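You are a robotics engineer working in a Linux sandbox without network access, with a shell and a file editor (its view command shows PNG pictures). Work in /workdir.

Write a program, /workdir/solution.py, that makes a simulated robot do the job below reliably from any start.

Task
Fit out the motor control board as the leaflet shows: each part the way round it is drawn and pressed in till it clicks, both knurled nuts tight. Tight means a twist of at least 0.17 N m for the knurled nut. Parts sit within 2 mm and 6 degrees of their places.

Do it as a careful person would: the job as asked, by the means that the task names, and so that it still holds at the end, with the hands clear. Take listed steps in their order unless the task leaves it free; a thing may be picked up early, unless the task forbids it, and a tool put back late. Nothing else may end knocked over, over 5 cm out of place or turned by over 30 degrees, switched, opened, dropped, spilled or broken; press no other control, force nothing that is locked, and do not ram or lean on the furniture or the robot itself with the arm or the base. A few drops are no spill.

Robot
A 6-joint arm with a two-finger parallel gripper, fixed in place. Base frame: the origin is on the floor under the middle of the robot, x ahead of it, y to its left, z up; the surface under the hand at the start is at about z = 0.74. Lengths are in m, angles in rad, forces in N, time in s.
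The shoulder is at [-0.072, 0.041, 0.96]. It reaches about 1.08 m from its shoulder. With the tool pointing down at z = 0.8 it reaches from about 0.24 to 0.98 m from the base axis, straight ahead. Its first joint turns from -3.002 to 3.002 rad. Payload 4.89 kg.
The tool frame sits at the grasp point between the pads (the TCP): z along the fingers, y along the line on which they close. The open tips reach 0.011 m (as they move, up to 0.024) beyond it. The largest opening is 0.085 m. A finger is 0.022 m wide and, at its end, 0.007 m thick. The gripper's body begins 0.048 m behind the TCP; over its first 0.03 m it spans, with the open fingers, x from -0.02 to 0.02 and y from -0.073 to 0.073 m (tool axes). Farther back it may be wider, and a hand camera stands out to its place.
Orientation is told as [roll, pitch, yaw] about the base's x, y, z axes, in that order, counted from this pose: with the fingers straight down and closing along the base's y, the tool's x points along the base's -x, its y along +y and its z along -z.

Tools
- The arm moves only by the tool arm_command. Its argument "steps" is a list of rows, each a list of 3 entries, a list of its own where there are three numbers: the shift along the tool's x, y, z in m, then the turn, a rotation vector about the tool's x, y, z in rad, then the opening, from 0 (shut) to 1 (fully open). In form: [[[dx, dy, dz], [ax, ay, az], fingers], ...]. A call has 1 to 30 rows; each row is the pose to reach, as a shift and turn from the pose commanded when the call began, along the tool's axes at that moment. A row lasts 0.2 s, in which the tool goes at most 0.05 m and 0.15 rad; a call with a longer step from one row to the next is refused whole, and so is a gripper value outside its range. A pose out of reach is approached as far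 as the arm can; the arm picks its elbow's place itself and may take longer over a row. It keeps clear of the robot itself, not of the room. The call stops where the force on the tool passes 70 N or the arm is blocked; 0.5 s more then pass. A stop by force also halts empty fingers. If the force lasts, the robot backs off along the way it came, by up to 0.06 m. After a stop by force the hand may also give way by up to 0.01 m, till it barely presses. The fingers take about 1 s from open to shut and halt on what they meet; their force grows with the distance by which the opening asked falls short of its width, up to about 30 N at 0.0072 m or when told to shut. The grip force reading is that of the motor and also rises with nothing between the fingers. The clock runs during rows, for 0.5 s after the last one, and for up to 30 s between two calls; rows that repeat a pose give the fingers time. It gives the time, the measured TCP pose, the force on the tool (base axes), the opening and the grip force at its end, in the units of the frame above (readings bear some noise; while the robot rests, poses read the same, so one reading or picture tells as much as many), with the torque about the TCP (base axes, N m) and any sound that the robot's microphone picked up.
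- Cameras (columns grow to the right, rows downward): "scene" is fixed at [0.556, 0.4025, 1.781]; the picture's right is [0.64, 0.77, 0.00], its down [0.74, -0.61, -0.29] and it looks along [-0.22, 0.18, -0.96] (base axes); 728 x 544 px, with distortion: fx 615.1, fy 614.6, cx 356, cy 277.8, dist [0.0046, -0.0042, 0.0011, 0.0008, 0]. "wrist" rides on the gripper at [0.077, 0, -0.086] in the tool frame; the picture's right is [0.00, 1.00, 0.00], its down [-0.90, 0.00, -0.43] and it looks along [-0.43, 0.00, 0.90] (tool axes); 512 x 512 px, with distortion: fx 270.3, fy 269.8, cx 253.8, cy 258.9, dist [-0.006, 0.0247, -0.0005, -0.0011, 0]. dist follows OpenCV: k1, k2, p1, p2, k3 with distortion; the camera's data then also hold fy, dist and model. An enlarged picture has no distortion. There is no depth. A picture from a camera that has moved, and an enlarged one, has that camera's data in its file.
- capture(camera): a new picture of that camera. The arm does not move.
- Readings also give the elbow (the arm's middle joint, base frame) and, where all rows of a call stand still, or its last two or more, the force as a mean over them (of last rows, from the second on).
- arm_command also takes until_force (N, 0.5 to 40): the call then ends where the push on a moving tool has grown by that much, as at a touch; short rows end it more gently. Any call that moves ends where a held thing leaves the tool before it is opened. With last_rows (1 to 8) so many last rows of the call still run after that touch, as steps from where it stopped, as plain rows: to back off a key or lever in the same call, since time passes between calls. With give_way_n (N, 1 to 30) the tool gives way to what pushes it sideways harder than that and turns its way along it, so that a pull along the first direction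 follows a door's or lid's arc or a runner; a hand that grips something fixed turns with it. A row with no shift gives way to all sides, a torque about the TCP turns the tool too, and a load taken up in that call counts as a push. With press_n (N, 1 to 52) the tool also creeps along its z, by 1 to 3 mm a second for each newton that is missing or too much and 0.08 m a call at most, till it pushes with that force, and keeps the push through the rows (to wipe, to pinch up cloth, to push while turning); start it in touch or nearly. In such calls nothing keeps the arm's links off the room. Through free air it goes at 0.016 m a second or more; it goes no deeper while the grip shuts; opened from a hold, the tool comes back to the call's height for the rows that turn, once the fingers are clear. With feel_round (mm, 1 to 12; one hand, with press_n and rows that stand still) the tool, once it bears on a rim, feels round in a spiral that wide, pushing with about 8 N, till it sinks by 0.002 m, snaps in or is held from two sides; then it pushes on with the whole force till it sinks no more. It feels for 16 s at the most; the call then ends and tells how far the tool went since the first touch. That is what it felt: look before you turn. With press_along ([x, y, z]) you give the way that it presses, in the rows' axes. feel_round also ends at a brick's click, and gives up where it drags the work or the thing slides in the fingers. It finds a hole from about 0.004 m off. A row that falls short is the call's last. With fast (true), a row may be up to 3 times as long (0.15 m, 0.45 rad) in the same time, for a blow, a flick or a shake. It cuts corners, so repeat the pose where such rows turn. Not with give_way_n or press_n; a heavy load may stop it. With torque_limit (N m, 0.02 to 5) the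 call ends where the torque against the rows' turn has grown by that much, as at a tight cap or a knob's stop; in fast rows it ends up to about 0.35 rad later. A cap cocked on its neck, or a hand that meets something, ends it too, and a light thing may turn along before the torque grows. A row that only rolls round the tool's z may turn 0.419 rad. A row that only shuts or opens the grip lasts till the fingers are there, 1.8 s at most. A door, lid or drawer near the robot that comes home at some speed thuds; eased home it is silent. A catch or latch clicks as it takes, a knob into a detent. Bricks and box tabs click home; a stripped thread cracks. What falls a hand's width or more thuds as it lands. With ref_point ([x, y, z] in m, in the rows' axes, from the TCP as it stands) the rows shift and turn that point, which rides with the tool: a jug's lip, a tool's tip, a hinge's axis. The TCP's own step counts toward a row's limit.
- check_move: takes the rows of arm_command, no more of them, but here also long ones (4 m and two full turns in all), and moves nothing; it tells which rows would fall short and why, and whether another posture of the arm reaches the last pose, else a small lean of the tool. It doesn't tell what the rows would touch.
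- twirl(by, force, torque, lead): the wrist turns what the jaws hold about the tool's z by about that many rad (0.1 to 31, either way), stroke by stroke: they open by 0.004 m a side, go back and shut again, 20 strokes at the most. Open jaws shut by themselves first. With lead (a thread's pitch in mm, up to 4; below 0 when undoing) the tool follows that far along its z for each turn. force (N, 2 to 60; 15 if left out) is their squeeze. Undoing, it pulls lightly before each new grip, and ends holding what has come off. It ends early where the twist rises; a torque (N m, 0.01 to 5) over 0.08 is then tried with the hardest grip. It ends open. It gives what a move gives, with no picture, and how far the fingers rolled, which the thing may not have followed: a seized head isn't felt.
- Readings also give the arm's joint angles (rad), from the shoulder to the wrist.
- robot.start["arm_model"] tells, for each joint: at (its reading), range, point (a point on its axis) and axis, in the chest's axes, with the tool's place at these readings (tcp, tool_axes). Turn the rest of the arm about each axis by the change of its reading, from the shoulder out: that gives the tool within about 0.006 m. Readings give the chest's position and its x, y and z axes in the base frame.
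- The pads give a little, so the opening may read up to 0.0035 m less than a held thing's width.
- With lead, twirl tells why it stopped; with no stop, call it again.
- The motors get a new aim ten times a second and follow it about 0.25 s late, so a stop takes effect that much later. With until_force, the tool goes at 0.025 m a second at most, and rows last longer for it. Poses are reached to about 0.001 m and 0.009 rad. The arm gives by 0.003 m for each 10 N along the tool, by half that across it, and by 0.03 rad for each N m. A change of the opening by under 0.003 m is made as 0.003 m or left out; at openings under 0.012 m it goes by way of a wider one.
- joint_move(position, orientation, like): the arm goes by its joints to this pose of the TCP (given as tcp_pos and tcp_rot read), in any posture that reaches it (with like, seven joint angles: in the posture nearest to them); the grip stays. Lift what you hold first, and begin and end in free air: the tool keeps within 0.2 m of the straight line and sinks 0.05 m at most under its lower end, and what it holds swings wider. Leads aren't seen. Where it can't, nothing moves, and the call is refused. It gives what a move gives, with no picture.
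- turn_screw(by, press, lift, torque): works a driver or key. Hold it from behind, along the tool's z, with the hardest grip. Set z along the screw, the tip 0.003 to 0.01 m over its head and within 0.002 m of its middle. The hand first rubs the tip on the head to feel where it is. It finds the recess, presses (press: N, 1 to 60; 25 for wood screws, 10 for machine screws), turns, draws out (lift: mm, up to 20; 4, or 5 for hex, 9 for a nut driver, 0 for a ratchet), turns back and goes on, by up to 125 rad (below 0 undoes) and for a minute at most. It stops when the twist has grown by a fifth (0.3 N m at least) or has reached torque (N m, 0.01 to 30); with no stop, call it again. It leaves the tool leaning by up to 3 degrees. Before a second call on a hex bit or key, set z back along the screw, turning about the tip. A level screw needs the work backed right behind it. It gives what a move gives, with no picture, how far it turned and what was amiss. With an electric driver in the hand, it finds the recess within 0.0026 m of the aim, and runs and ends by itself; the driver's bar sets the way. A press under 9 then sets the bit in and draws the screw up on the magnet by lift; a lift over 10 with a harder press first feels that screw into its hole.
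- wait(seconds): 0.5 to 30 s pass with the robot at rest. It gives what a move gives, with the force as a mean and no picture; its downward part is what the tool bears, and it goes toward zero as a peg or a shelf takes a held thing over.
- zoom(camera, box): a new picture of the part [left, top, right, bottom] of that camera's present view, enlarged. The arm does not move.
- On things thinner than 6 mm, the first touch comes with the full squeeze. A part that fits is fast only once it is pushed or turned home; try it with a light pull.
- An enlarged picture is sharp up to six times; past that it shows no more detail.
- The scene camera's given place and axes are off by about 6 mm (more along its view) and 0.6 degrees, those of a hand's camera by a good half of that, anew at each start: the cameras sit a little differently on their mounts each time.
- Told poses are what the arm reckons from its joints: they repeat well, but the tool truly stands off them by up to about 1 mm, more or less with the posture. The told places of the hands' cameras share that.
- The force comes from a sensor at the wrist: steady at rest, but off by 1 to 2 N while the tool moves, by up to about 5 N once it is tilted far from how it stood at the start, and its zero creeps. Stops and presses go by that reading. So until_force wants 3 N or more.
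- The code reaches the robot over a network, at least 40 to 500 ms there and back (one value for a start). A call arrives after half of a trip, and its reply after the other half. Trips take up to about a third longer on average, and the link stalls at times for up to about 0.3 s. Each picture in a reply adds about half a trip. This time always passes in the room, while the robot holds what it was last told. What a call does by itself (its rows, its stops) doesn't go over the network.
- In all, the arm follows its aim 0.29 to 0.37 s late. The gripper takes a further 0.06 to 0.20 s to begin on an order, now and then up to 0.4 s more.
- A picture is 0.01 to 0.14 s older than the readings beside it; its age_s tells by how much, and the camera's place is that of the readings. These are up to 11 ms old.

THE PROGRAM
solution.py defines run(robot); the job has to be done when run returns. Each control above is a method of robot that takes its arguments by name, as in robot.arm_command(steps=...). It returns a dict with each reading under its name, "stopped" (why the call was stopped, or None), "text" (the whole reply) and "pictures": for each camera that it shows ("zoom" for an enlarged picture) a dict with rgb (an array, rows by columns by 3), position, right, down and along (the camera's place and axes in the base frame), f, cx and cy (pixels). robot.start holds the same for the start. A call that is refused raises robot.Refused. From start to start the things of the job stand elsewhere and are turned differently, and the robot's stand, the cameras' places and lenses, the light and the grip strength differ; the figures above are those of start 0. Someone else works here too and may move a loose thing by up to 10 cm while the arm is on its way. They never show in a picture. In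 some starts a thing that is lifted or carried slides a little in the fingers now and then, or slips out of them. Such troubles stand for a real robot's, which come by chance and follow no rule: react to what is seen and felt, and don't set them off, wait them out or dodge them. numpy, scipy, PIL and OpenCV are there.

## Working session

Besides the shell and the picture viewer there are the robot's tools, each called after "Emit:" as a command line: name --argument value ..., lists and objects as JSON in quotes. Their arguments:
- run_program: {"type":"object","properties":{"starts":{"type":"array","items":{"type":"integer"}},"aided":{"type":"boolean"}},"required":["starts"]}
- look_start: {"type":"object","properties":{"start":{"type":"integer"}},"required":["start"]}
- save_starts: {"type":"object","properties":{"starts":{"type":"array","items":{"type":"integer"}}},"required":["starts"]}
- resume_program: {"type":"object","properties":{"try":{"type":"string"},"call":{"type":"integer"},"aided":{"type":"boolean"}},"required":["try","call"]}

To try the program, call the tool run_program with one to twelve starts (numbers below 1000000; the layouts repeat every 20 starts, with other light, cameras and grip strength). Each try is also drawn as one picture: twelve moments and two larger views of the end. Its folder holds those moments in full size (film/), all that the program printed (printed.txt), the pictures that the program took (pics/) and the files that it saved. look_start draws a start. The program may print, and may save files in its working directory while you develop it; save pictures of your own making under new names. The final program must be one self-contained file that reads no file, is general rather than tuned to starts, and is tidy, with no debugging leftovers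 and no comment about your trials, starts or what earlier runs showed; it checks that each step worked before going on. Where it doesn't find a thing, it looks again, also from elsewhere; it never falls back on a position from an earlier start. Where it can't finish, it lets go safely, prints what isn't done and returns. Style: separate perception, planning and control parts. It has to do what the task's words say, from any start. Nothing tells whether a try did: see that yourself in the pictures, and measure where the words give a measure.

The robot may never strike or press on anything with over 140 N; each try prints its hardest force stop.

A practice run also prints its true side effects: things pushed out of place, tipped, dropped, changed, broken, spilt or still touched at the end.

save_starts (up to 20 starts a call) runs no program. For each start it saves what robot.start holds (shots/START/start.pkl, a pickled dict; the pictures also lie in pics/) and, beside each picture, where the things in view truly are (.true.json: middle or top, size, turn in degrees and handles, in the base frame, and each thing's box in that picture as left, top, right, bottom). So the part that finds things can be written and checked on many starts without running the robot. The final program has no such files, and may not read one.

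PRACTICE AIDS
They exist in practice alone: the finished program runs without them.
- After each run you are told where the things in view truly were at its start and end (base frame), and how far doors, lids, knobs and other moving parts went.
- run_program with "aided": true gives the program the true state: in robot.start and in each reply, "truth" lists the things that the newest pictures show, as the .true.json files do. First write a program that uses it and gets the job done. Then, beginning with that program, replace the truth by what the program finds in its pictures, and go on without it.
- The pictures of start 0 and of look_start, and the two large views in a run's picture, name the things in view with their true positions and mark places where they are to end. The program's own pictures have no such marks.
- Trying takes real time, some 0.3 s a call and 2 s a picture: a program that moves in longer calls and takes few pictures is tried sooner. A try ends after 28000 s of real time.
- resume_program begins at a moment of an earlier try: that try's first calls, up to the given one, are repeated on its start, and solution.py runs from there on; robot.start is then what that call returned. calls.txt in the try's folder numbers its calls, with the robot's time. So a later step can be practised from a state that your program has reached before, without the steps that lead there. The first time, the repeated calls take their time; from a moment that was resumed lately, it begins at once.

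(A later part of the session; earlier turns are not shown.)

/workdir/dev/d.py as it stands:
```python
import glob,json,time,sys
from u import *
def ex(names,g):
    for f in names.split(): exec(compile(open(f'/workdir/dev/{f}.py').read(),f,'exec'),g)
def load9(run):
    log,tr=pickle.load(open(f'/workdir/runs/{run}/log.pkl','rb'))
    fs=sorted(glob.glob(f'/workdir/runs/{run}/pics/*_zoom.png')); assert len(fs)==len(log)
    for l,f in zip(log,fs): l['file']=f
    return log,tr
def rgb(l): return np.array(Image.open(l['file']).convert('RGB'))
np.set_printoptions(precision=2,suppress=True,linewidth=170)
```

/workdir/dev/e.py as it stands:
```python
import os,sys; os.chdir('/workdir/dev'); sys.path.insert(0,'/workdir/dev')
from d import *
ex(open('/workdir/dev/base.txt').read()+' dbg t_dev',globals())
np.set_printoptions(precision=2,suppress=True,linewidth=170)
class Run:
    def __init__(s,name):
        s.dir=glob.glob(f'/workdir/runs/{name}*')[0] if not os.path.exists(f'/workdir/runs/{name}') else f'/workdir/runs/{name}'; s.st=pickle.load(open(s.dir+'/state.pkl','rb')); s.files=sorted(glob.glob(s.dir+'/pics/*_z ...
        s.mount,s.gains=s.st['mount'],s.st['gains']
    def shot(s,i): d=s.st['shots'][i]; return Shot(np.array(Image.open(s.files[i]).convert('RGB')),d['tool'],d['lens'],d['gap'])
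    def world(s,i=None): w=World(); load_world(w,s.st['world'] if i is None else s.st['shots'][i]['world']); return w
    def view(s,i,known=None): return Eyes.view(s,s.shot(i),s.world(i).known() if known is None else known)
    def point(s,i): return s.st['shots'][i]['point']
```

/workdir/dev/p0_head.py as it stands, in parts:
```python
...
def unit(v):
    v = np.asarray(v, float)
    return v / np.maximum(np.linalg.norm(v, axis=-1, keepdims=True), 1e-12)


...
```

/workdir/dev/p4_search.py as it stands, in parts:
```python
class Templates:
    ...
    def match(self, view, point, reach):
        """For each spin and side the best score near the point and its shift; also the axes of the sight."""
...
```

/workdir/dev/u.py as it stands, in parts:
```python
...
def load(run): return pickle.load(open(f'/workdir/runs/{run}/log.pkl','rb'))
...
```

```bash
cd /workdir/dev; cat p5_space.py; cat p7_arm.py
```

```text
# ======================================================================================
# Planning: the arm's reach, what is in its way, and how to take and turn a part.
# ======================================================================================

SHOULDER_POINT = np.array([0.06, 0.0, 0.96])
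UPPER_ARM, FOREARM, SIDE_OFFSET, WRIST_OFFSET, HAND_LENGTH = 0.425, 0.392, 0.134, 0.1, 0.242
JOINT_LOW = np.array([-2.9, -1.6, -0.2, -1.1, 0.3, -3.0])
JOINT_HIGH = np.array([2.9, 1.9, 2.8, 4.7, 2.85, 3.0])
FULL_GAP = 0.0852
MOUNT = pose(rot(EY * -0.4453) @ rot(EZ * np.pi / 2), (0.077, 0, -0.087))


def arm_posture(tools):
    """For each tool pose: the joint angles, boxes round wrist and forearm, and how far the arm is from its limits."""
    x, y, z = tools[:, :3, :3].transpose(2, 0, 1)
    wrist = tools[:, :3, 3] - HAND_LENGTH * z
    w = wrist - SHOULDER_POINT
    radius = np.maximum(np.hypot(w[:, 0], w[:, 1]), 0.15)
    pan = np.arctan2(w[:, 1], w[:, 0]) - np.arcsin(SIDE_OFFSET / radius)
    out = np.c_[np.cos(pan), np.sin(pan), 0 * pan]
    side = np.cross(EZ, out)
    pitch = np.arctan2(-np.sum(z * out, 1), -z[:, 2])
    link = out * np.cos(pitch)[:, None] - EZ * np.sin(pitch)[:, None]
    u = np.sqrt(radius ** 2 - SIDE_OFFSET ** 2) - WRIST_OFFSET * np.cos(pitch)
    v = w[:, 2] + WRIST_OFFSET * np.sin(pitch)
    bend = np.arccos(np.clip((u * u + v * v - UPPER_ARM ** 2 - FOREARM ** 2) / (2 * UPPER_ARM * FOREARM), -1, 1))
    lift = np.arctan2(u, v) - np.arctan2(FOREARM * np.sin(bend), UPPER_ARM + FOREARM * np.cos(bend))
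    joints = np.c_[pan, lift, bend, lift + bend - pitch, np.arccos(np.clip(np.sum(z * side, 1), -1, 1)),
                   np.arctan2(np.sum(link * y, 1), -np.sum(link * x, 1))]

    fore = out * np.sin(lift + bend)[:, None] + EZ * np.cos(lift + bend)[:, None]
    knuckle = wrist - WRIST_OFFSET * link
    boxes = Boxes(np.stack([wrist - 0.05 * link, knuckle - 0.09 * side, knuckle - 0.127 * side - 0.2 * fore], 1),
                  np.stack([np.stack([a, b, np.cross(a, b)], -1) for a, b in ((link, z), (side, link), (fore, side))], 1),
                  np.array([[0.115, 0.052, 0.052], [0.105, 0.052, 0.052], [0.2, 0.055, 0.055]]))
    camera = tools[:, None, :3, 3] + 0.08 * x[:, None] - 0.102 * z[:, None]
    limits = [boxes.distance(camera)[:, 1:].min(1) - 0.02, radius - 0.25, UPPER_ARM + FOREARM - 4 * MM - np.hypot(u, v),
              0.1 * np.minimum(joints - JOINT_LOW, JOINT_HIGH - joints).min(1)]
    return joints, boxes, np.min(limits, 0)


class Boxes:
    """Oriented boxes: centres (..., n, 3), axes (..., n, 3, 3) and half sizes (n, 3)."""

    def __init__(self, centre, axes, half):
        self.centre, self.axes, self.half = centre, axes, half

    @staticmethod
    def of(bounds, grow=0.0):
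        bounds = np.asarray(bounds, float).reshape(-1, 2, 3)
        return Boxes(bounds.mean(1), np.tile(np.eye(3), (len(bounds), 1, 1)), np.ptp(bounds, axis=1) / 2 + grow)

    def __add__(self, other):
        return Boxes(np.concatenate([self.centre, other.centre], -2), np.concatenate([self.axes, other.axes], -3),
                     np.concatenate([self.half, other.half]))

    def __getitem__(self, which):
        return Boxes(self.centre[..., which, :], self.axes[..., which, :, :], self.half[which])

    def at(self, T):
        R = T[..., None, :3, :3]
        return Boxes((R @ self.centre[..., None])[..., 0] + T[..., None, :3, 3], R @ self.axes, self.half)

    def extent(self):
        return (np.abs(self.axes) @ self.half[..., None])[..., 0]

    def lowest(self):
        return (self.centre - self.extent())[..., 2].min(-1)

    def distance(self, point):
        local = ((point - self.centre)[..., None, :] @ self.axes)[..., 0, :]
        return np.linalg.norm(np.maximum(np.abs(local) - self.half, 0), axis=-1)

    def cut(self, start, ends):
        """Whether the line from start to each of the ends passes through a box."""
        origin = ((start - self.centre)[:, None] @ self.axes)[:, 0]
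        step = np.einsum("ki,nij->knj", ends - start, self.axes) + 1e-12
        a, b = (-self.half - origin) / step, (self.half - origin) / step
        return np.any(np.minimum(a, b).max(-1).clip(0) < np.maximum(a, b).min(-1).clip(None, 1), -1)

    def clearance(self, fixed, most):
        """For each of k placings of these boxes the gap to the fixed boxes, up to the most of interest."""
        gap = np.full(len(self.centre), float(most))
        reach = self.extent() + most
        low, high = (self.centre - reach).min((0, 1)), (self.centre + reach).max((0, 1))
        extent = fixed.extent()
        near = np.all((fixed.centre + extent > low) & (fixed.centre - extent < high), 1)
        fixed, extent = fixed[near], extent[near]
        close = True
        for axis in range(3):
            apart = np.abs(self.centre[..., axis, None] - fixed.centre[:, axis])
            close = close & (apart < reach[..., axis, None] + extent[:, axis])
        k, i, j = np.nonzero(close)
        A = self.axes[k, i].transpose(0, 2, 1)
        R, t = A @ fixed.axes[j], A @ (fixed.centre[j] - self.centre[k, i])[..., None]
        S, a, b = np.abs(R), self.half[i][:, :, None], fixed.half[j][:, None, :]
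        p, q = [1, 2, 0], [2, 0, 1]
        crossed = (np.abs(t[:, q] * R[:, p] - t[:, p] * R[:, q]) - a[:, p] * S[:, q] - a[:, q] * S[:, p]
                   - b[..., p] * S[..., q] - b[..., q] * S[..., p] - 1e-6) / np.sqrt(np.maximum(1 - R * R, 1e-6))
        faces = np.maximum(np.abs(t[..., 0]) - a[..., 0] - (S * b).sum(2), np.abs((t * R).sum(1)) - b[:, 0] - (S * a).sum(1))
        np.minimum.at(gap, k, np.maximum(faces.max(1), np.where(S < 0.9999, crossed, -1).max((1, 2))))
        return gap


def finger_boxes(gap, narrowest=None):
    """The pads and their backs over a stroke from gap to narrowest, in the tool's frame."""
    inner = gap if narrowest is None else narrowest
    g, tip = gap / MM / 2, finger_tip(np.clip(0.0114, inner, gap)) / MM
    boxes = Boxes.of([])
    for s in (-1, 1):
        boxes += Boxes.of(np.array([[-11, s * inner / MM / 2, tip - 39], [11, s * (g + 8), tip],
                                    [-7.5, s * g, tip - 40], [7.5, s * (g + 14), tip - 6]]) * MM)
        boxes += Boxes(np.array([[0, s * (g + 16.2), tip - 28]]) * MM, rot(EX * s * 0.378)[None],
                       np.array([[7.5, 6, 21]]) * MM)
    return boxes


def palm_boxes(gap):
    """The links, the gripper's body and the camera, with some room to spare."""
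    g, tip = gap / MM / 2, finger_tip(gap) / MM
    wide = max(g + 32, 63)
    return Boxes.of(np.array([
        [-15, -g - 32, tip - 61], [15, g + 32, tip - 37], [-22, -wide, -102], [22, wide, tip - 58],
        [-41, -45, -190], [41, 45, -94], [-46, -46, -295], [46, 46, -150], [-41, -45, -100], [41, 45, -80],
        [-59, -21, -125], [-30, 21, -80], [30, -17, -124], [101, 17, -80]]) * MM)


def hand_boxes(gap, narrowest=None):
    return finger_boxes(gap, narrowest) + palm_boxes(gap)


def leaflet_boxes():
    """The tent with the stand behind it, and the wall beyond."""
    slope = rot(EX * -np.arctan2(138, 265))
    face = Boxes.of(np.array([[-210, 0, -120], [210, 150, 300]]) * MM).at(pose(slope))
    return face + Boxes.of(np.array([[-210, 138, 0], [210, 290, 265], [-1500, 400, 0], [1500, 500, 1000]]) * MM)


class Space:
    """What the arm has to keep clear of."""

    def __init__(self, world, without=(), headroom=0.0):
        self.floor = world.table + headroom
        self.boxes = sum((thing.boxes() for thing in world.things() if thing not in without), world.clutter)

    def room(self, tools, hand, most=10 * MM, strain=3):
        """The gap round hand and arm at each tool pose; negative where they collide or cannot reach.

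        Being near the arm's limits counts as a gap of strain times the distance from them.
        """
        tools = np.reshape(tools, (-1, 4, 4))
        _, arm, slack = arm_posture(tools)
        gap = np.minimum(strain * (slack + 2 * MM) - 6 * MM, most)
        reached = np.flatnonzero(gap > -0.01)
        for part in np.array_split(reached, len(reached) // 100 + 1) if len(reached) else ():
            boxes = hand.at(tools[part]) + Boxes(arm.centre[part], arm.axes[part], arm.half)
            gap[part] = np.min([gap[part], boxes.lowest() - self.floor, boxes.clearance(self.boxes, most)], 0)
        return gap


def swing_and_spin(T):
    """A tool's orientation as a lean (rotation vector) after a spin about the vertical."""
    swing = turn_onto(-EZ, T[:3, 2])
    return rotvec(swing), yaw_of(swing.T @ T[:3, :3] @ DOWN)


def line(A, B, step=0.04, turn=0.12):
    """Poses on the straight way from A to B, without A."""
    spin = rotvec(B[:3, :3] @ A[:3, :3].T)
    n = int(np.ceil(max(distance_between(A, B) / step, np.linalg.norm(spin) / turn, 0.5)))
    return [pose(rot(spin * s) @ A[:3, :3], A[:3, 3] + s * (B - A)[:3, 3]) for s in np.arange(1, n + 1) / n]


def leg(A, B):
    """Poses from A to B that spin the hand the way round that its last joint allows."""
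    (lean_a, spin_a), (lean_b, spin_b) = swing_and_spin(A), swing_and_spin(B)
    joints = arm_posture(np.array([A, B]))[0]
    wanted = np.diff(joints[:, 0] - joints[:, 5])[0]
    spin = wanted + (spin_b - spin_a - wanted + np.pi) % (2 * np.pi) - np.pi
    turn = abs(spin) + np.linalg.norm(lean_b - lean_a)
    n = 3 * int(np.ceil(max(distance_between(A, B) / 0.045, turn / 0.14, 0.5)))
    return [pose(rot(lean_a + s * (lean_b - lean_a)) @ rot(EZ * (spin_a + s * spin)) @ DOWN,
                 A[:3, 3] + s * (B - A)[:3, 3]) for s in np.arange(1, n + 1) / n]


def detours(A, B, floor):
    """Lists of poses to pass on the way from A to B, the simplest first."""
    def raised(T, height, inward=0.0, upright=False):
        p = T[:3, 3] - inward * unit((T[:3, 3] - SHOULDER_POINT) * [1, 1, 0])
        R = rot(EZ * swing_and_spin(T)[1]) @ DOWN if upright else T[:3, :3]
        return pose(R, [p[0], p[1], max(p[2], floor + height)])

    yield []
    for inward, height in itertools.product((0, 0.06, 0.15), (0.08, 0.12, 0.17, 0.25)):
        a, b = raised(A, height, inward), raised(B, height, inward)
        yield from ([a], [b], [a, b], [raised(A, 0.1), a, b, raised(B, 0.1)])
    for inward, height in itertools.product((0.1, 0.2, 0.3), (0.14, 0.25)):
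        a, b = raised(A, height, inward, True), raised(B, height, inward, True)
        middle = raised(shifted(A, (B - A)[:3, 3] / 2), height, inward, True)
        yield from ([middle], [a, b], [raised(A, 0.1), a, b, raised(B, 0.1)],
                    [raised(A, height, inward), a, middle, b, raised(B, height, inward)])
    random = np.random.default_rng(0)
    for _ in range(150):
        a, b = (shifted(raised(T, 0.12, 0.08), random.uniform(-1, 1, 3) * [0.12, 0.12, 0.05]) for T in (A, B))
        yield [raised(A, random.uniform(0.05, 0.1)), a, raised(a, 0.15, 0.1, True),
               raised(b, 0.15, 0.1, True), b, raised(B, random.uniform(0.05, 0.1))]


def plan_way(space, A, B, hand, margin=12 * MM):
    """A list of poses, one for each row, that leads from A to B without touching anything.

    Near the two ends it need not keep more room than they have.
    """
    def room(poses):
        return space.room(poses, hand, margin, 30)

    ends = room([A, B]) - 1 * MM
    for vias in detours(A, B, space.floor):
        stops = [A] + vias + [B]
        if np.any(room(stops) < min(ends.min(), 0)):
            continue
        legs = [leg(a, b) for a, b in zip(stops, stops[1:]) if not np.allclose(a, b)] or [[B] * 3]
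        poses = np.concatenate(legs)
        away = [np.linalg.norm((poses - T)[:, :3, 3] * [1, 1, 0.15], axis=1)
                + 0.1 * np.linalg.norm((poses - T)[:, :3, :3], axis=(1, 2)) for T in (A, B)]
        needed = np.minimum(ends[0] + 0.1 * away[0], ends[1] + 0.1 * away[1]).clip(None, margin - 1 * MM)
        jumps = np.abs(np.diff(arm_posture(poses)[0], axis=0)) > 0.5
        if not jumps.any() and all(np.all(room(poses[k::4]) >= needed[k::4]) for k in range(min(4, len(poses)))):
            return [T for poses in legs for T in poses[2::3] + poses[-1:]]
    return None


def plan_look(space, mount, tool, point, distance, taken, leans, frame, hand):
    """A tool pose from which the hand camera sees a point, from another side than the views taken.

    leans are the wanted angles of the sight from the vertical; frame is how far the point may lie from the
    middle of the part of the picture that the fingers leave free.
    """
    sights = np.array([rot(EZ * a) @ rot(EY * lean * DEG) @ -EZ
                       for lean in {*leans, 5, 20, 47} for a in np.arange(0, 360, 90 if lean < 10 else 20) * DEG])
    turns = np.array([rot(EZ * a) @ rot(EY * -pitch * DEG) @ DOWN
                      for a in swing_and_spin(tool)[1] + np.arange(0, 360, 20) * DEG for pitch in (-35, -18, 0, 15, 30, 45)])
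    lean = np.arccos(-sights[:, 2])
    cost = 2 * np.abs(lean[:, None] - np.array(leans) * DEG).min(1)
    for eye in taken:
        cost += 3 * np.maximum(55 * DEG - np.arccos(np.clip(sights @ unit(point - eye), -1, 1)), 0)
    cost += 3 * space.boxes.cut(point + 4 * MM * EZ, point - distance * sights)
    seen = np.einsum("si,tij->stj", sights, turns @ mount[:3, :3])
    x, y = seen[..., 0] / seen[..., 2], seen[..., 1] / seen[..., 2]
    y = y + 0.3
    s, t = np.nonzero((seen[..., 2] > 0) & (np.abs(x) < np.where(y < 0.3, frame, 0.1)) & (np.abs(y) < np.minimum(frame, 0.36)))
    turned = np.arccos(np.clip((np.sum(turns * tool[:3, :3], (1, 2)) - 1) / 2, -1, 1))
    cost = cost[s] + 0.25 * turned[t] + 0.3 * np.hypot(x, y)[s, t]
    for farther in (1, 1.2, 1.5):
        tools = np.tile(np.eye(4), (len(s), 1, 1))
        tools[:, :3, :3] = turns[t]
        tools[:, :3, 3] = point - farther * distance * sights[s] - turns[t] @ mount[:3, 3]
        order = np.argsort(cost + np.linalg.norm(tools[:, :3, 3] - tool[:3, 3], axis=1))
        for part in np.array_split(order, len(order) // 60 + 1):
            free = space.room(tools[part], hand, 20 * MM) > 18 * MM
            if free.any():
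                return tools[part[free.argmax()]]
    return None


@cache
def hand_shape(gap):
    """The fingers and the front of the gripper, as what they hide from the hand camera."""
    boxes, solids = finger_boxes(gap)[[1, 2, 4, 5]] + palm_boxes(gap)[[1, 4]], []
    g, tip = gap / MM / 2, finger_tip(gap) / MM
    boxes += Boxes.of([np.array([[-14, s * (g - 4), tip - 63], [14, s * (g + 32), tip - 37]]) * MM for s in (-1, 1)])
    for centre, axes, half in zip(boxes.centre / MM, boxes.axes, boxes.half / MM):
        faces = block(0, 0, *(2 * half[:2]), -half[2], half[2], BLACK).faces
        solids.append(Solid([(q @ axes.T + centre, m, bevel) for q, m, bevel in faces]))
    return Shape(solids)


# ======================================================================================
# Control: the arm, the cameras and the order of the work.
# ======================================================================================

class Trouble(Exception):
    """A step did not go as it should; the caller tries it another way."""


class Arm:
    """Moves the tool along lists of poses. tool is where it would stand if nothing pushed on it."""
    GIVE = 0.4 * MM

    def __init__(self, robot):
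        self.robot, self.reading = robot, robot.start
        self.tool, self.opening = self.measured(), FULL_GAP
        self.load = Boxes.of([])
        self.sounds = []

    def measured(self):
        return pose(Rotation.from_euler("xyz", self.reading["tcp_rot"]).as_matrix() @ DOWN, self.reading["tcp_pos"])

    @property
    def gap(self):
        return self.reading["finger_gap"]

    @property
    def force(self):
        return np.array(self.reading.get("mean force", self.reading["contact_force"]))

    def boxes(self):
        return hand_boxes(max(self.gap, self.opening)) + self.load

    def _keep(self, reading):
        self.reading = reading
        self.sounds.append(str(reading.get("heard", "")))
        return reading["stopped"]

    def follow(self, poses, **options):
        """Runs through the poses; returns why the robot stopped early, or None."""
        for first in range(0, len(poses), 30):
            part = poses[first:first + 30]
            local = inv(self.tool) @ np.array(part)
            steps = [[T[:3, 3].tolist(), rotvec(T[:3, :3]).tolist(), self.opening / FULL_GAP] for T in local]
            try:
                stopped = self._keep(self.robot.arm_command(steps=steps, **options))
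            except self.robot.Refused as refusal:
                raise Trouble(f"the robot refused a move: {refusal}") from refusal
            self.tool = self.measured() if stopped else part[-1]
            if stopped and "left the tool" in stopped:
                raise Trouble("the part slipped from the fingers")
            if stopped:
                return stopped
        return None

    def glide(self, target, step=0.02, settle=1, **options):
        return self.follow(line(self.tool, target, step) + [target] * settle, **options)

    def shift(self, by, step=0.02, settle=0, **options):
        return self.glide(shifted(self.tool, by), step, settle, **options)

    def feel(self, target, force=4.0):
        """Goes slowly to a pose, more slowly at the end; tells whether something is in the way."""
        for again in range(4):
            start, way = self.tool, (target - self.tool)[:3, 3]
            near = shifted(target, -unit(way) * min(6 * MM, np.linalg.norm(way)))
            if not self.follow(line(start, near, (1 if again else 4) * MM, 0.03) + line(near, target, 1 * MM), until_force=force):
                return False
            if again and distance_between(start, self.tool) < 0.8 * MM:
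                break
        return True

    def rest(self):
        """Stands still for a moment; returns the force on the tool."""
        self.follow([self.tool] * 3)
        return self.force

    def unload(self, free):
        """Backs off till the force on the tool is about what it was in free air."""
        for _ in range(4):
            push = self.force - free
            if np.linalg.norm(push) < 1.5:
                break
            self.shift(push * [0.4, 0.4, 0.9] * self.GIVE, settle=2)

    def set_gap(self, opening):
        self.opening = min(opening, FULL_GAP)
        self.rest()

    def twirl(self, **options):
        self._keep(self.robot.twirl(**options))
        self.tool, self.opening = self.measured(), self.gap
        return self.reading["text"]

    def travel(self, space, target):
        """Goes to a pose on a way that is clear."""
        way = plan_way(space, self.tool, target, self.boxes())
        if way is None:
            raise Trouble("no clear way")
        stopped = self.follow(way + [target])
        if stopped or distance_between(self.measured(), target) > 4 * MM or angle_between(self.measured(), target) > 0.03:
            self.tool = self.measured()
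            raise Trouble(stopped or "the arm fell short")


@dataclass
class Shot:
    rgb: np.ndarray
    tool: np.ndarray
    lens: tuple
    gap: float


def camera_pose(picture):
    U, _, V = np.linalg.svd(np.c_[picture["right"], picture["down"], picture["along"]])
    return pose(U @ V, picture["position"])


class Eyes:
    """Takes pictures, and brings the hand camera to where it sees a point."""

    def __init__(self, robot, arm, world):
        self.robot, self.arm, self.world = robot, arm, world
        self.mount, self.gains = MOUNT, None
        picture = robot.start["pictures"]["wrist"]
        self.lens, self.width = (picture["f"], picture["cx"], picture["cy"]), len(picture["rgb"])

    def scene(self):
        picture = self.robot.capture(camera="scene")["pictures"]["scene"]
        rgb = picture["rgb"]
        return View(rgb * balance([rgb]), camera_pose(picture), picture["f"], picture["cx"], picture["cy"])

    def shoot(self, point, radius):
        """An enlarged picture of what lies within a radius of a point."""
        view = View(np.zeros((1, 1, 3)), self.arm.tool @ self.mount, *self.lens)
        half = int(np.clip(radius * view.f / view.to_camera(point)[2], self.width / 12 + 1, self.width / 2))
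        middle = np.clip(np.round(view.project(point)), half, self.width - half).astype(int)
        box = np.r_[middle - half, middle + half].tolist()
        picture = self.robot.zoom(camera="wrist", box=box)["pictures"]["zoom"]
        self.arm.tool = camera_pose(picture) @ inv(MOUNT)
        return Shot(picture["rgb"], self.arm.tool, (picture["f"], picture["cx"], picture["cy"]), self.arm.gap)

    def view(self, shot, known=(), mount=None):
        gap = round(shot.gap, 3)
        return View(shot.rgb * self.gains, shot.tool @ (self.mount if mount is None else mount), *shot.lens,
                    [(hand_shape(gap), shot.tool), (pads_shape(gap), shot.tool)], known)

    def look(self, point, radius, distance, count=1, lean=33, headroom=0.035, taken=()):
        """Shots of a point from up to so many sides."""
        space, shots = Space(self.world, headroom=headroom), []
        eyes = [apply(shot.tool, self.mount[:3, 3]) for shot in taken]
        frame = max(0.12, 0.75 - 1.3 * radius / distance)
        for _ in range(count + 2):
            tool = plan_look(space, self.mount, self.arm.tool, point, distance, eyes, (lean,), frame, self.arm.boxes())
            if tool is None or len(shots) == count:
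                break
            eyes.append(apply(tool, self.mount[:3, 3]))
            with suppress(Trouble):
                self.arm.travel(space, tool)
                shots.append(self.shoot(point, radius))
        return shots
```

```bash
cd /workdir/dev; cat > t_slide.py <<'E'
import re,glob,pickle,sys,os
exec(open('/workdir/dev/e.py').read())
for d in sorted(glob.glob('/workdir/runs/0*_start*')):
    if int(os.path.basename(d)[:3])<int(sys.argv[1]) or not os.path.exists(d+'/notes.txt') or not os.path.exists(d+'/state.pkl'): continue
    st=pickle.load(open(d+'/state.pkl','rb')); L=open(d+'/notes.txt').read().split('\n'); kind=None; k=0
    for i,l in enumerate(L):
        if '====' in l: kind=' '.join(l.split('====')[1].split()[:7]); k=0
        m=re.match(r'\[p(\d+).*\] watch \[(.*?)\] \[(.*?)\]',l)
        if m:
            k+=1; p=int(m[1]); v=np.array(m[2].split(),float); w=np.array(m[3].split(),float)
            if (np.linalg.norm(v)>2 or np.linalg.norm(w)>5) and p<=len(st['shots']):
                R=st['shots'][p-1]['tool'][:3,:3]; W=R@v; side=R[:,0].copy(); side[2]=0; side/=np.linalg.norm(side)
                los=unit(np.array([-.077,0,.1])); 
                rest=[]
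                for q in L[i+1:]:
                    if '====' in q: break
                    rest.append(q)
                rest=' '.join(rest); out='snap' if 'snap' in rest else 'TROUBLE' if 'TROUBLE' in rest else ''
                prev=re.findall(r'c(-?[\d.]+) e([\d.]+)',L[i-1])
                print(os.path.basename(d),'p%d'%p,kind,'#',k,'horiz %.1f down %.1f  los %.1f perp %.1f'%(W@side,-W[2],v@los,np.linalg.norm(np.cross(v,los))),'rot',w,prev,out)
E
OMP_NUM_THREADS=1 python3 t_slide.py 12 2>&1 | cut -c1-230
```

```text
017_start10 p199 8 radio card lean -0 -0 left # 4 horiz -3.8 down 5.5  los 6.7 perp 0.5 rot [0.3 3.1 0.6] [('2.56', '0.57'), ('2.70', '0.63')] snap
017_start10 p203 8 radio card lean -0 -0 left # 7 horiz 1.6 down -1.4  los -2.1 perp 0.3 rot [-0.6  0.8 -0.5] [('2.70', '0.57'), ('2.62', '0.69')] snap
020_start0 p31 11 blue fuse lean -0 0 left # 3 horiz -4.2 down -6.2  los -2.4 perp 7.1 rot [  1.3 -35.   -0.3] [('0.57', '0.79'), ('0.59', '0.96')] TROUBLE
020_start0 p32 11 blue fuse lean -0 0 left # 4 horiz 2.7 down 4.6  los 4.4 perp 2.9 rot [-0.3 10.5  1.2] [('-0.38', '0.48'), ('-0.34', '0.65')] TROUBLE
020_start0 p33 11 blue fuse lean -0 0 left # 5 horiz -3.2 down -1.5  los -0.7 perp 3.5 rot [ -0.  -15.9  -0.7] [('-0.20', '0.60'), ('-0.21', '0.87')] TROUBLE
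020_start0 p42 11 blue fuse lean -0 0 left # 11 horiz -2.3 down -1.6  los -1.7 perp 2.2 rot [  0.3 -18.4  -0.3] [('-0.30', '0.73'), ('-0.29', '1.00')] TROUBLE
020_start0 p46 11 blue fuse lean -0 0 left # 14 horiz 5.2 down 0.7  los 2.5 perp 4.6 rot [-1.5 31.7 -2.1] [('0.43', '0.59'), ('0.56', '0.94')] TROUBLE
020_start0 p48 11 blue fuse lean -0 0 left # 16 horiz -2.4 down -5.1  los -4.5 perp 3.3 rot [ -0.1 -19.3   0.3] [('-0.11', '0.89'), ('-0.15', '1.00')] TROUBLE
020_start11 p30 11 blue fuse lean -0 0 left # 3 horiz -4.5 down -6.0  los -2.0 perp 7.2 rot [ -0.7 -34.2   0.3] [('0.17', '0.66'), ('0.30', '0.82')] TROUBLE
020_start11 p34 11 blue fuse lean -0 0 left # 7 horiz -2.3 down 2.0  los 2.1 perp 2.3 rot [ -0.1 -17.4   0.7] [('-0.20', '0.78'), ('-0.15', '0.91')] TROUBLE
020_start14 p36 12 red fuse lean 52 -35 left # 2 horiz -5.6 down 2.6  los 6.1 perp 0.6 rot [-0.1 14.6 -0.4] [('2.52', '0.84'), ('2.63', '0.93')] TROUBLE
020_start14 p43 12 red fuse lean 52 -35 left # 2 horiz -4.7 down 2.0  los 5.1 perp 0.4 rot [0.2 8.9 0.2] [('2.54', '0.95')] TROUBLE
020_start16 p46 12 red fuse lean 52 -35 left # 1 horiz -1.1 down -1.0  los -1.2 perp 0.8 rot [  0.3 -12.4  -0.2] [('2.75', '0.85'), ('2.74', '0.86')] TROUBLE
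020_start16 p70 12 red fuse lean 42 -45 left # 1 horiz -0.6 down 2.0  los 2.0 perp 0.8 rot [ -0.3 -12.1   0. ] [('2.64', '0.91')] TROUBLE
020_start16 p79 12 red fuse lean 42 -45 left # 1 horiz 0.3 down 1.9  los 1.9 perp 0.2 rot [ -0.7 -11.3  -0.3] [('2.80', '0.87'), ('2.81', '0.91')] TROUBLE
020_start16 p112 14 fan bridge lean -10 -10 left # 3 horiz 0.6 down 3.0  los 1.6 perp 2.6 rot [-0.1  3.5 -0.1] [('2.55', '0.97')] 
020_start6 p30 12 red fuse lean 42 -45 left # 2 horiz 2.3 down -0.6  los -2.4 perp 0.3 rot [-0.  -0.5  0. ] [('2.29', '0.92')] TROUBLE
020_start9 p22 12 red fuse lean 52 -35 left # 2 horiz -5.2 down 2.4  los 5.7 perp 0.6 rot [ 0.6 13.5  0.6] [('2.28', '0.82'), ('2.39', '0.96')] TROUBLE
020_start9 p38 12 red fuse lean 37 -50 left # 4 horiz -0.5 down 0.2  los 0.5 perp 0.1 rot [  0.4 -13.1  -0.2] [('2.40', '0.96')] TROUBLE
020_start9 p46 12 red fuse lean 46 -40 left # 1 horiz 0.9 down 3.6  los 3.7 perp 0.4 rot [0.6 5.2 0.4] [('2.77', '0.72'), ('2.88', '0.92')] TROUBLE
020_start9 p65 12 red fuse lean 52 -35 left # 2 horiz -3.7 down 1.6  los 4.1 perp 0.5 rot [ 0.  10.4  0.1] [('2.35', '0.95')] TROUBLE
```

```bash
cd /workdir/dev; cat p3_colour.py p3_fit.py
```

```text
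# ======================================================================================
# Perception: colours, cameras, and fitting the models to pictures.
# ======================================================================================

# How each material looks from shade to glare, once the picture is balanced on the table's wood.
PALETTE = {
    WOOD: ((95, 85, 68), (136, 121, 96), (161, 143, 114), (184, 165, 133)),
    MAT: ((62, 74, 67), (89, 105, 96), (108, 126, 116), (126, 146, 133)),
    WHITE: ((58, 60, 57), (92, 93, 88), (149, 150, 144), (175, 176, 170), (208, 209, 203)),
    BLACK: ((10, 17, 14), (16, 16, 16), (25, 25, 26), (38, 34, 29), (40, 41, 42), (60, 61, 62)),
    GREEN: ((7, 39, 15), (21, 58, 31), (42, 97, 56), (50, 120, 66), (67, 145, 86), (80, 145, 95)),
    ORANGE: ((96, 55, 27), (152, 83, 30), (160, 108, 72), (180, 107, 58), (198, 110, 48)),
    PURPLE: ((48, 33, 55), (59, 31, 73), (93, 46, 117), (99, 66, 117), (109, 62, 132)),
    BLUE: ((7, 21, 46), (33, 53, 76), (20, 50, 95), (35, 80, 141), (52, 112, 185), (71, 139, 212)),
    NAVY: ((19, 37, 76), (22, 33, 57), (30, 50, 100), (42, 65, 119), (63, 76, 114)),
    RED: ((83, 35, 31), (100, 18, 16), (146, 24, 22), (163, 49, 49), (179, 86, 83)),
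    YELLOW: ((99, 86, 27), (162, 137, 11), (189, 174, 91), (193, 165, 43), (200, 185, 57)),
    GOLD: ((30, 32, 14), (55, 50, 18), (80, 56, 22), (110, 88, 35), (147, 120, 55), (210, 185, 110)),
    METAL: ((40, 40, 37), (72, 78, 73), (105, 92, 80), (111, 114, 114), (150, 151, 150), (190, 192, 190),
            (240, 240, 238)),
    PCB: ((8, 42, 24), (14, 65, 39), (38, 93, 63), (48, 89, 65), (68, 100, 79), (100, 122, 105), (173, 184, 169)),
    CLOTH: ((16, 45, 45), (22, 70, 72), (40, 94, 95), (54, 102, 104)),
    PAD: ((28, 28, 27), (62, 62, 57), (86, 88, 88)),
    SKY: ((32, 73, 142), (36, 48, 79), (55, 97, 175), (87, 115, 179), (140, 155, 190)),
    CARD: ((91, 93, 90), (130, 132, 128), (168, 170, 165)),
    SILVER: ((125, 127, 130), (150, 156, 164), (175, 173, 172), (205, 205, 203), (245, 245, 243)),
    MIRROR: ((60, 72, 65), (85, 100, 92), (110, 122, 116), (92, 84, 72), (130, 120, 104), (150, 150, 150)),
}
CHROMA_BINS, LIGHT_BINS = 65, 14


def colour_cell(rgb):
    """The number of a colour's cell in a grid of red to green, blue to green and brightness."""
    r, g, b = np.moveaxis(np.log(np.maximum(rgb, 0) + 12), -1, 0)
    i, j = (np.clip(np.arcsinh(4 * (c - g)) * 12 + 32.5, 0, CHROMA_BINS - 1).astype(np.int32) for c in (r, b))
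    return (i * CHROMA_BINS + j) * LIGHT_BINS + np.clip(((r + g + b) / 3 - 2.5) * 4.4, 0, LIGHT_BINS - 1).astype(np.int32)


def colour_table():
    """For each cell and material, how likely the material is to show that colour."""
    chroma = np.sinh((np.arange(CHROMA_BINS) - 32) / 12) / 4
    light = (np.arange(LIGHT_BINS) + 0.5) / 4.4 + 2.5
    red, blue, light = (a.ravel() for a in np.meshgrid(chroma, chroma, light, indexing="ij"))
    table = np.zeros((len(red), len(PALETTE)), np.float32)
    for material, colours in PALETTE.items():
        for r, g, b in np.log(np.array(colours) + 12.0):
            level, saturation = (r + g + b) / 3, np.hypot(r - g, b - g)
            width = 0.015 + 1.5 / np.exp(level) + (0 if material in (WOOD, MAT) else 0.01 + 0.1 * saturation)
            far = ((red - r + g) ** 2 + (blue - b + g) ** 2) / width ** 2 + ((light - level) / 0.25) ** 2
            table[:, material] += (1 + far / 6) ** -4.5 / width ** 2 / len(colours)
    return table + 0.003


LIKELIHOOD = colour_table()
ANY_COLOUR = LIKELIHOOD[:, :SILVER].mean(1)
SHARE = LIKELIHOOD / (LIKELIHOOD + ANY_COLOUR[:, None])


def material_share(colours, material):
    """From 0 to 1: how well the colours go with the material."""
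    return SHARE[colour_cell(colours), material]


def balance(pictures):
    """Channel gains that give the table's wood, the commonest colour in the pictures, its usual look."""
    colours = np.concatenate([cv2.blur(rgb, (3, 3))[::3, ::3].reshape(-1, 3) for rgb in pictures]).astype(float)
    colours = colours[(colours.min(1) > 35) & (colours.max(1) < 250)]
    chroma = np.log(colours[:, ::2] / colours[:, 1:2])
    counts, reds, blues = np.histogram2d(*chroma.T, bins=40, range=((0.0, 0.32), (-0.45, -0.1)))
    i, j = np.unravel_index(ndimage.gaussian_filter(counts, 1.5).argmax(), counts.shape)
    wood = np.median(colours[np.hypot(*(chroma - [reds[i], blues[j]]).T) < 0.04], 0)
    return (np.array([164, 146, 116]) / wood).astype(np.float32)

class View:
    """A picture without distortion and the pose of the camera that took it.

    hand and known list (shape, pose) of the robot's hand and of the things that are expected in it.
    """

    def __init__(self, rgb, camera, f, cx, cy, hand=(), known=()):
        self.rgb, self.camera = rgb, camera
        self.f, self.centre = f, np.array([cx, cy], float)
        self.eye = camera[:3, 3]
        self.size = np.array(rgb.shape[1::-1])
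        self.hand, self.known = list(hand), list(known)
        self._crops = {}

    def amid(self, known):
        return View(self.rgb, self.camera, self.f, *self.centre, self.hand, known)

    def to_camera(self, points):
        return (np.asarray(points) - self.eye) @ self.camera[:3, :3]

    def project(self, points):
        c = self.to_camera(points)
        return c[..., :2] / np.maximum(c[..., 2:], 1e-3) * self.f + self.centre

    def ray(self, pixels):
        xy = (np.asarray(pixels, float) - self.centre) / self.f
        return unit(np.concatenate([xy, np.ones_like(xy[..., :1])], -1) @ self.camera[:3, :3].T)

    def on_plane(self, pixels, z):
        ray = self.ray(pixels)
        return self.eye + ray * (z - self.eye[2]) / ray[..., 2:]

    def shows(self, points, margin=0):
        uv = self.project(points)
        return np.all((uv >= margin) & (uv <= self.size - 1 - margin), -1) & (self.to_camera(points)[..., 2] > 0.02)

    def sample(self, uv):
        uv = np.asarray(uv, np.float32)
        return cv2.remap(self.rgb, uv[..., 0], uv[..., 1], cv2.INTER_LINEAR, borderMode=cv2.BORDER_REPLICATE)

    def around(self, point, radius, pixel):
        """The part round a point, with pixels no finer than the given length there."""
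        for (centre, size, fineness), crop in self._crops.items():
            if fineness == pixel and np.linalg.norm(point - centre) + radius <= size:
                return crop
        radius += 3 * MM
        scale = self.f / max(self.to_camera(point)[2], 0.02)
        middle = self.project(point)
        reach = radius * scale * np.sqrt(1 + np.minimum(((middle - self.centre) / self.f) ** 2, 2))
        low = np.clip(np.floor(middle - reach), 0, self.size - 8).astype(int)
        high = np.clip(np.ceil(middle + reach), low + 8, self.size).astype(int)
        rgb = self.rgb[low[1]:high[1], low[0]:high[0]]
        k = min(1.0, max(1 / (pixel * scale), 4 / min(rgb.shape[:2])))
        if k < 1:
            rgb = cv2.resize(rgb, None, fx=k, fy=k, interpolation=cv2.INTER_AREA)
        crop = View(rgb, self.camera, self.f * k, *((self.centre - low + 0.5) * k - 0.5), self.hand, self.known)
        self._crops[tuple(point), radius, pixel] = crop
        return crop

    @cached_property
    def backdrop(self):
        """The inverse depth and the material that are expected at each pixel; the hand counts as -1."""
        depth = np.zeros(self.rgb.shape[:2], np.float32)
        material = np.full(depth.shape, WOOD)
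        for n, (shape, T) in enumerate(self.known + self.hand):
            ids = render(shape, T, self, depth)
            material[ids >= 0] = shape.material[ids[ids >= 0]] if n < len(self.known) else -1
        return np.where(material < 0, depth, depth / (1 + 2 * MM * depth)), material

    @cached_property
    def cells(self):
        return colour_cell(self.rgb)

    @cached_property
    def background(self):
        """How likely each pixel's colour is if nothing but the backdrop is there."""
        depth, material = self.backdrop
        likely = 0.25 * ANY_COLOUR[self.cells]
        blur = np.clip(0.7 * MM * self.f * np.median(depth), 1.0, 4.0)
        for m in np.unique(material):
            near = cv2.GaussianBlur((material == m).astype(np.float32), (0, 0), blur)
            likely += 0.75 * np.minimum(3 * near, 1) * LIKELIHOOD[self.cells, m if m >= 0 else BLACK]
        return likely

    def evidence(self, material, where=...):
        """The log odds for a material against the backdrop, at all pixels or at some."""
        return np.log(0.1 + 0.9 * LIKELIHOOD[self.cells[where], material] / self.background[where]).clip(None, 3)


def render(shape, T, view, depth=None):
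    """The number of the face seen at each pixel, or -1; the inverse depths are brought up to date."""
    if depth is None:
        depth = view.backdrop[0].copy()
    ids = np.full(depth.shape, -1, np.int16)
    C = inv(view.camera) @ T
    quads = apply(C, shape.quads)
    normal = shape.normal @ C[:3, :3].T
    offset = np.sum(normal * quads[:, 0], 1)
    uv = quads[..., :2] / np.maximum(quads[..., 2:], 1e-3) * view.f + view.centre
    low = np.maximum(np.ceil(uv.min(1) - 0.5), 0).astype(int)
    high = np.minimum(np.floor(uv.max(1) + 1.5), view.size).astype(int)
    drawn = np.flatnonzero((offset < -1e-5) & np.all(high > low, 1) & (quads[..., 2].min(1) > 0.005))
    plane = (normal[drawn] / offset[drawn, None]).astype(np.float32)
    outlines = np.round((uv[drawn] - low[drawn, None]) * 16).astype(np.int32)
    xs = ((np.arange(view.size[0]) - view.centre[0]) / view.f).astype(np.float32)
    ys = ((np.arange(view.size[1]) - view.centre[1]) / view.f).astype(np.float32)[:, None]
    nearest = (1 / quads[drawn, :, 2].min(1)).astype(np.float32)
    for i, (x0, y0), (x1, y1), (a, b, c), outline, limit in zip(
            drawn, low[drawn].tolist(), high[drawn].tolist(), plane, outlines, nearest):
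        w = np.minimum(a * xs[x0:x1] + (b * ys[y0:y1] + c), limit)
        inside = cv2.fillConvexPoly(np.zeros(w.shape, np.uint8), outline, 1, 8, 4).view(bool)
        patch = depth[y0:y1, x0:x1]
        inside &= w > patch
        np.copyto(patch, w, where=inside)
        ids[y0:y1, x0:x1][inside] = i
    return ids


LINE = np.arange(-7.0, 7.5)


class Edges:
    """Points on a posed shape's visible edges, and how edge-like the picture is across each."""

    def __init__(self, shape, T, view, spacing=3.0):
        self.view = view
        self.ids = render(shape, T, view)
        self._place_points(shape, T, spacing)
        if len(self.points):
            self._read_lines()

    def _place_points(self, shape, T, spacing):
        view = self.view
        faces = np.flatnonzero(np.bincount(self.ids.ravel() + 1)[1:])
        quads = apply(T, shape.quads[faces])
        start, step = quads.reshape(-1, 3), (np.roll(quads, -1, 1) - quads).reshape(-1, 3)
        length = np.linalg.norm(view.project(start + step) - view.project(start), axis=1)
        count = np.where(length > 1.5, np.clip(np.round(length / spacing), 1, 60), 0).astype(int)
        edge = np.repeat(np.arange(len(count)), count)
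        share = (np.arange(len(edge)) - np.repeat(np.cumsum(count) - count, count) + 0.5) / count[edge]
        face, along = faces[edge // 4], unit(step[edge])
        points = start[edge] + share[:, None] * step[edge]
        uv = view.project(points)
        across = unit(view.project(points + 1e-4 * along) - uv)[:, ::-1] * [-1, 1]
        own, other = (self._at(self.ids, uv + side * 1.3 * across) for side in (-1, 1))
        alike = (other >= 0) & (shape.material[other] == shape.material[face])
        alike &= np.sum(shape.normal[other] * shape.normal[face], 1) > 0.85
        keep = (own == face) & (other != face) & ~alike & view.shows(points, 3)
        keep &= (other >= 0) | (self._at(view.backdrop[0], uv + 2.5 * across) * view.to_camera(points)[:, 2] < 1.002)

        normal = shape.normal[face] @ T[:3, :3].T
        corner = normal + np.cross(along, normal)
        sight = unit(points - view.eye)
        crease = np.sum((corner - normal) * sight, 1) < -0.1
        outward = np.where(crease[:, None], corner / np.sqrt(2), unit(np.cross(sight, along)))
        points = points + shape.bevel[face, None] * (outward - corner)

        self.points, self.across = points[keep], across[keep]
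        self.inner = shape.material[face[keep]]
        self.outer = np.where(other >= 0, shape.material[other], -1)[keep]
        self.weight = (length[edge] / count[edge] / spacing).clip(0, 1)[keep] * np.where(crease & (other >= 0), 0.5, 1)[keep]

    def _at(self, image, uv):
        x, y = np.clip(np.round(uv), 0, self.view.size - 1).astype(int).T
        return image[y, x]

    def _read_lines(self):
        self.uv = self.view.project(self.points)
        steps = np.arange(LINE[0] - 2, LINE[-1] + 2.5)
        colours = self.view.sample(self.uv[:, None] + steps[:, None] * self.across[:, None])
        change = np.linalg.norm(colours[:, 3:-1] - colours[:, 1:-3], axis=2)
        change /= colours.mean((1, 2))[:, None] + 40
        fit = 0.15 + material_share(colours[:, :-4], self.inner[:, None])
        beyond = material_share(colours[:, 4:], np.where(self.outer < 0, self.inner, self.outer)[:, None])
        fit *= 0.3 + np.where(self.outer[:, None] < 0, 1 - 0.7 * beyond, beyond)
        peak = ndimage.maximum_filter1d(change, 5, axis=1)
        self.strength = fit * (change / (peak + 1e-6)) ** 3 * peak ** 2 / (peak ** 2 + 0.14 ** 2)

    def pull(self, moved, width):
        """Where each point's edge seems to lie across its line, and how far that can be trusted."""
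        w = self.strength * np.exp(-0.5 * ((LINE - moved[:, None]) / width) ** 2)
        total = w.sum(1)
        return w @ LINE / (total + 1e-9) - moved, self.weight * total / (total + 0.25)

    def slopes(self, pivot):
        """Change of each point's place across its line with a shift and a turn about the pivot."""
        c = self.view.to_camera(self.points)
        toward = np.c_[self.across, -np.sum(self.across * c[:, :2], 1) / c[:, 2]] * (self.view.f / c[:, 2:])
        toward = toward @ self.view.camera[:3, :3].T
        return np.c_[toward, np.cross(self.points - pivot, toward)]

    def support(self):
        """The share of the edges that the picture bears out."""
        if not len(self.points):
            return 0.0
        near = self.strength[:, np.abs(LINE) <= 1].max(1)
        return float(np.sum(self.weight * np.minimum(near / 0.4, 1)) / self.weight.sum())


@dataclass
class Fit:
    T: np.ndarray
    slips: np.ndarray
    information: np.ndarray = None
    score: float = 0.0
    edges: float = 0.0
    colour: float = 0.0
    shown: float = 0.0


def refine(shape, T, views, pixels, prior=None, slack=0.3 * MM, slips=None):
    """Pulls a shape's edges onto those of the views, from coarse pixels to fine ones.

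    prior is a pose and the 6 x 6 information on shifts and turns from it. Each view may
    slip a little (slack), since the arm's told poses are not exact.
    """
    T = T.copy()
    n = 6 + 3 * len(views)
    slips = np.zeros((len(views), 3)) if slips is None else slips.copy()
    damping = np.r_[[1 / (8 * MM) ** 2] * 3, [1 / 0.4 ** 2] * 3, np.zeros(n - 6)]
    H = np.eye(n)
    for pixel in pixels:
        pivot = apply(T, shape.middle)
        lines = []
        for k, view in enumerate(views):
            edges = Edges(shape, shifted(T, slips[k]), view.around(pivot, shape.radius + 9 * pixel, pixel))
            if len(edges.points) > 4:
                J = np.zeros((len(edges.points), n))
                J[:, :6] = edges.slopes(pivot)
                J[:, 6 + 3 * k:9 + 3 * k] = J[:, :3]
                lines.append((edges, J))
        base, pull = np.zeros((n, n)), np.zeros(n)
        base[6:, 6:] = np.eye(n - 6) / slack ** 2
        pull[6:] = -slips.ravel() / slack ** 2
        if prior is not None:
            base[:6, :6] = prior[1]
            pull[:6] = prior[1] @ np.r_[apply(prior[0], shape.middle) - pivot, rotvec(prior[0][:3, :3] @ T[:3, :3].T)]
        x = np.zeros(n)
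        for width in (3.0, 3.0, 2.0, 2.0, 1.3, 1.3):
            H, g = base + np.diag(damping), pull - base @ x
            for edges, J in lines:
                offset, weight = edges.pull(J @ x, width)
                weight = weight * 60 / (60 + weight.sum()) * 2
                H += (J * weight[:, None]).T @ J
                g += J.T @ (weight * offset) * (1 + 0.8 / width ** 2)
            x += np.linalg.solve(H, g)
        turn = rot(x[3:6])
        T = pose(turn @ T[:3, :3], pivot + x[:3] + turn @ (T[:3, 3] - pivot))
        slips += x[6:].reshape(-1, 3)
    return Fit(T, slips, np.linalg.inv(np.linalg.inv(H)[:6, :6]))


def appraise(shape, fit, views, pixel):
    """Fills in how well the views bear out a fit: by its edges, by its colours, and both as a score."""
    rows = []
    for view, slip in zip(views, fit.slips):
        middle = apply(fit.T, shape.middle)
        crop = view.around(middle, shape.radius + 9 * pixel, pixel)
        edges = Edges(shape, shifted(fit.T, slip), crop)
        drawn = edges.ids >= 0
        area = (crop.to_camera(middle)[2] / crop.f) ** 2 / shape.area
        odds = crop.evidence(shape.material[edges.ids[drawn]], drawn).sum()
        rows.append((drawn.sum() * area, odds * area, edges.support() * drawn.sum() * area))
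    shown, odds, support = np.mean(rows, 0)
    fit.shown, fit.colour, fit.edges = shown, odds / (shown + 1e-3), support / (shown + 1e-3)
    fit.score = odds + 4 * fit.edges
    return fit
```

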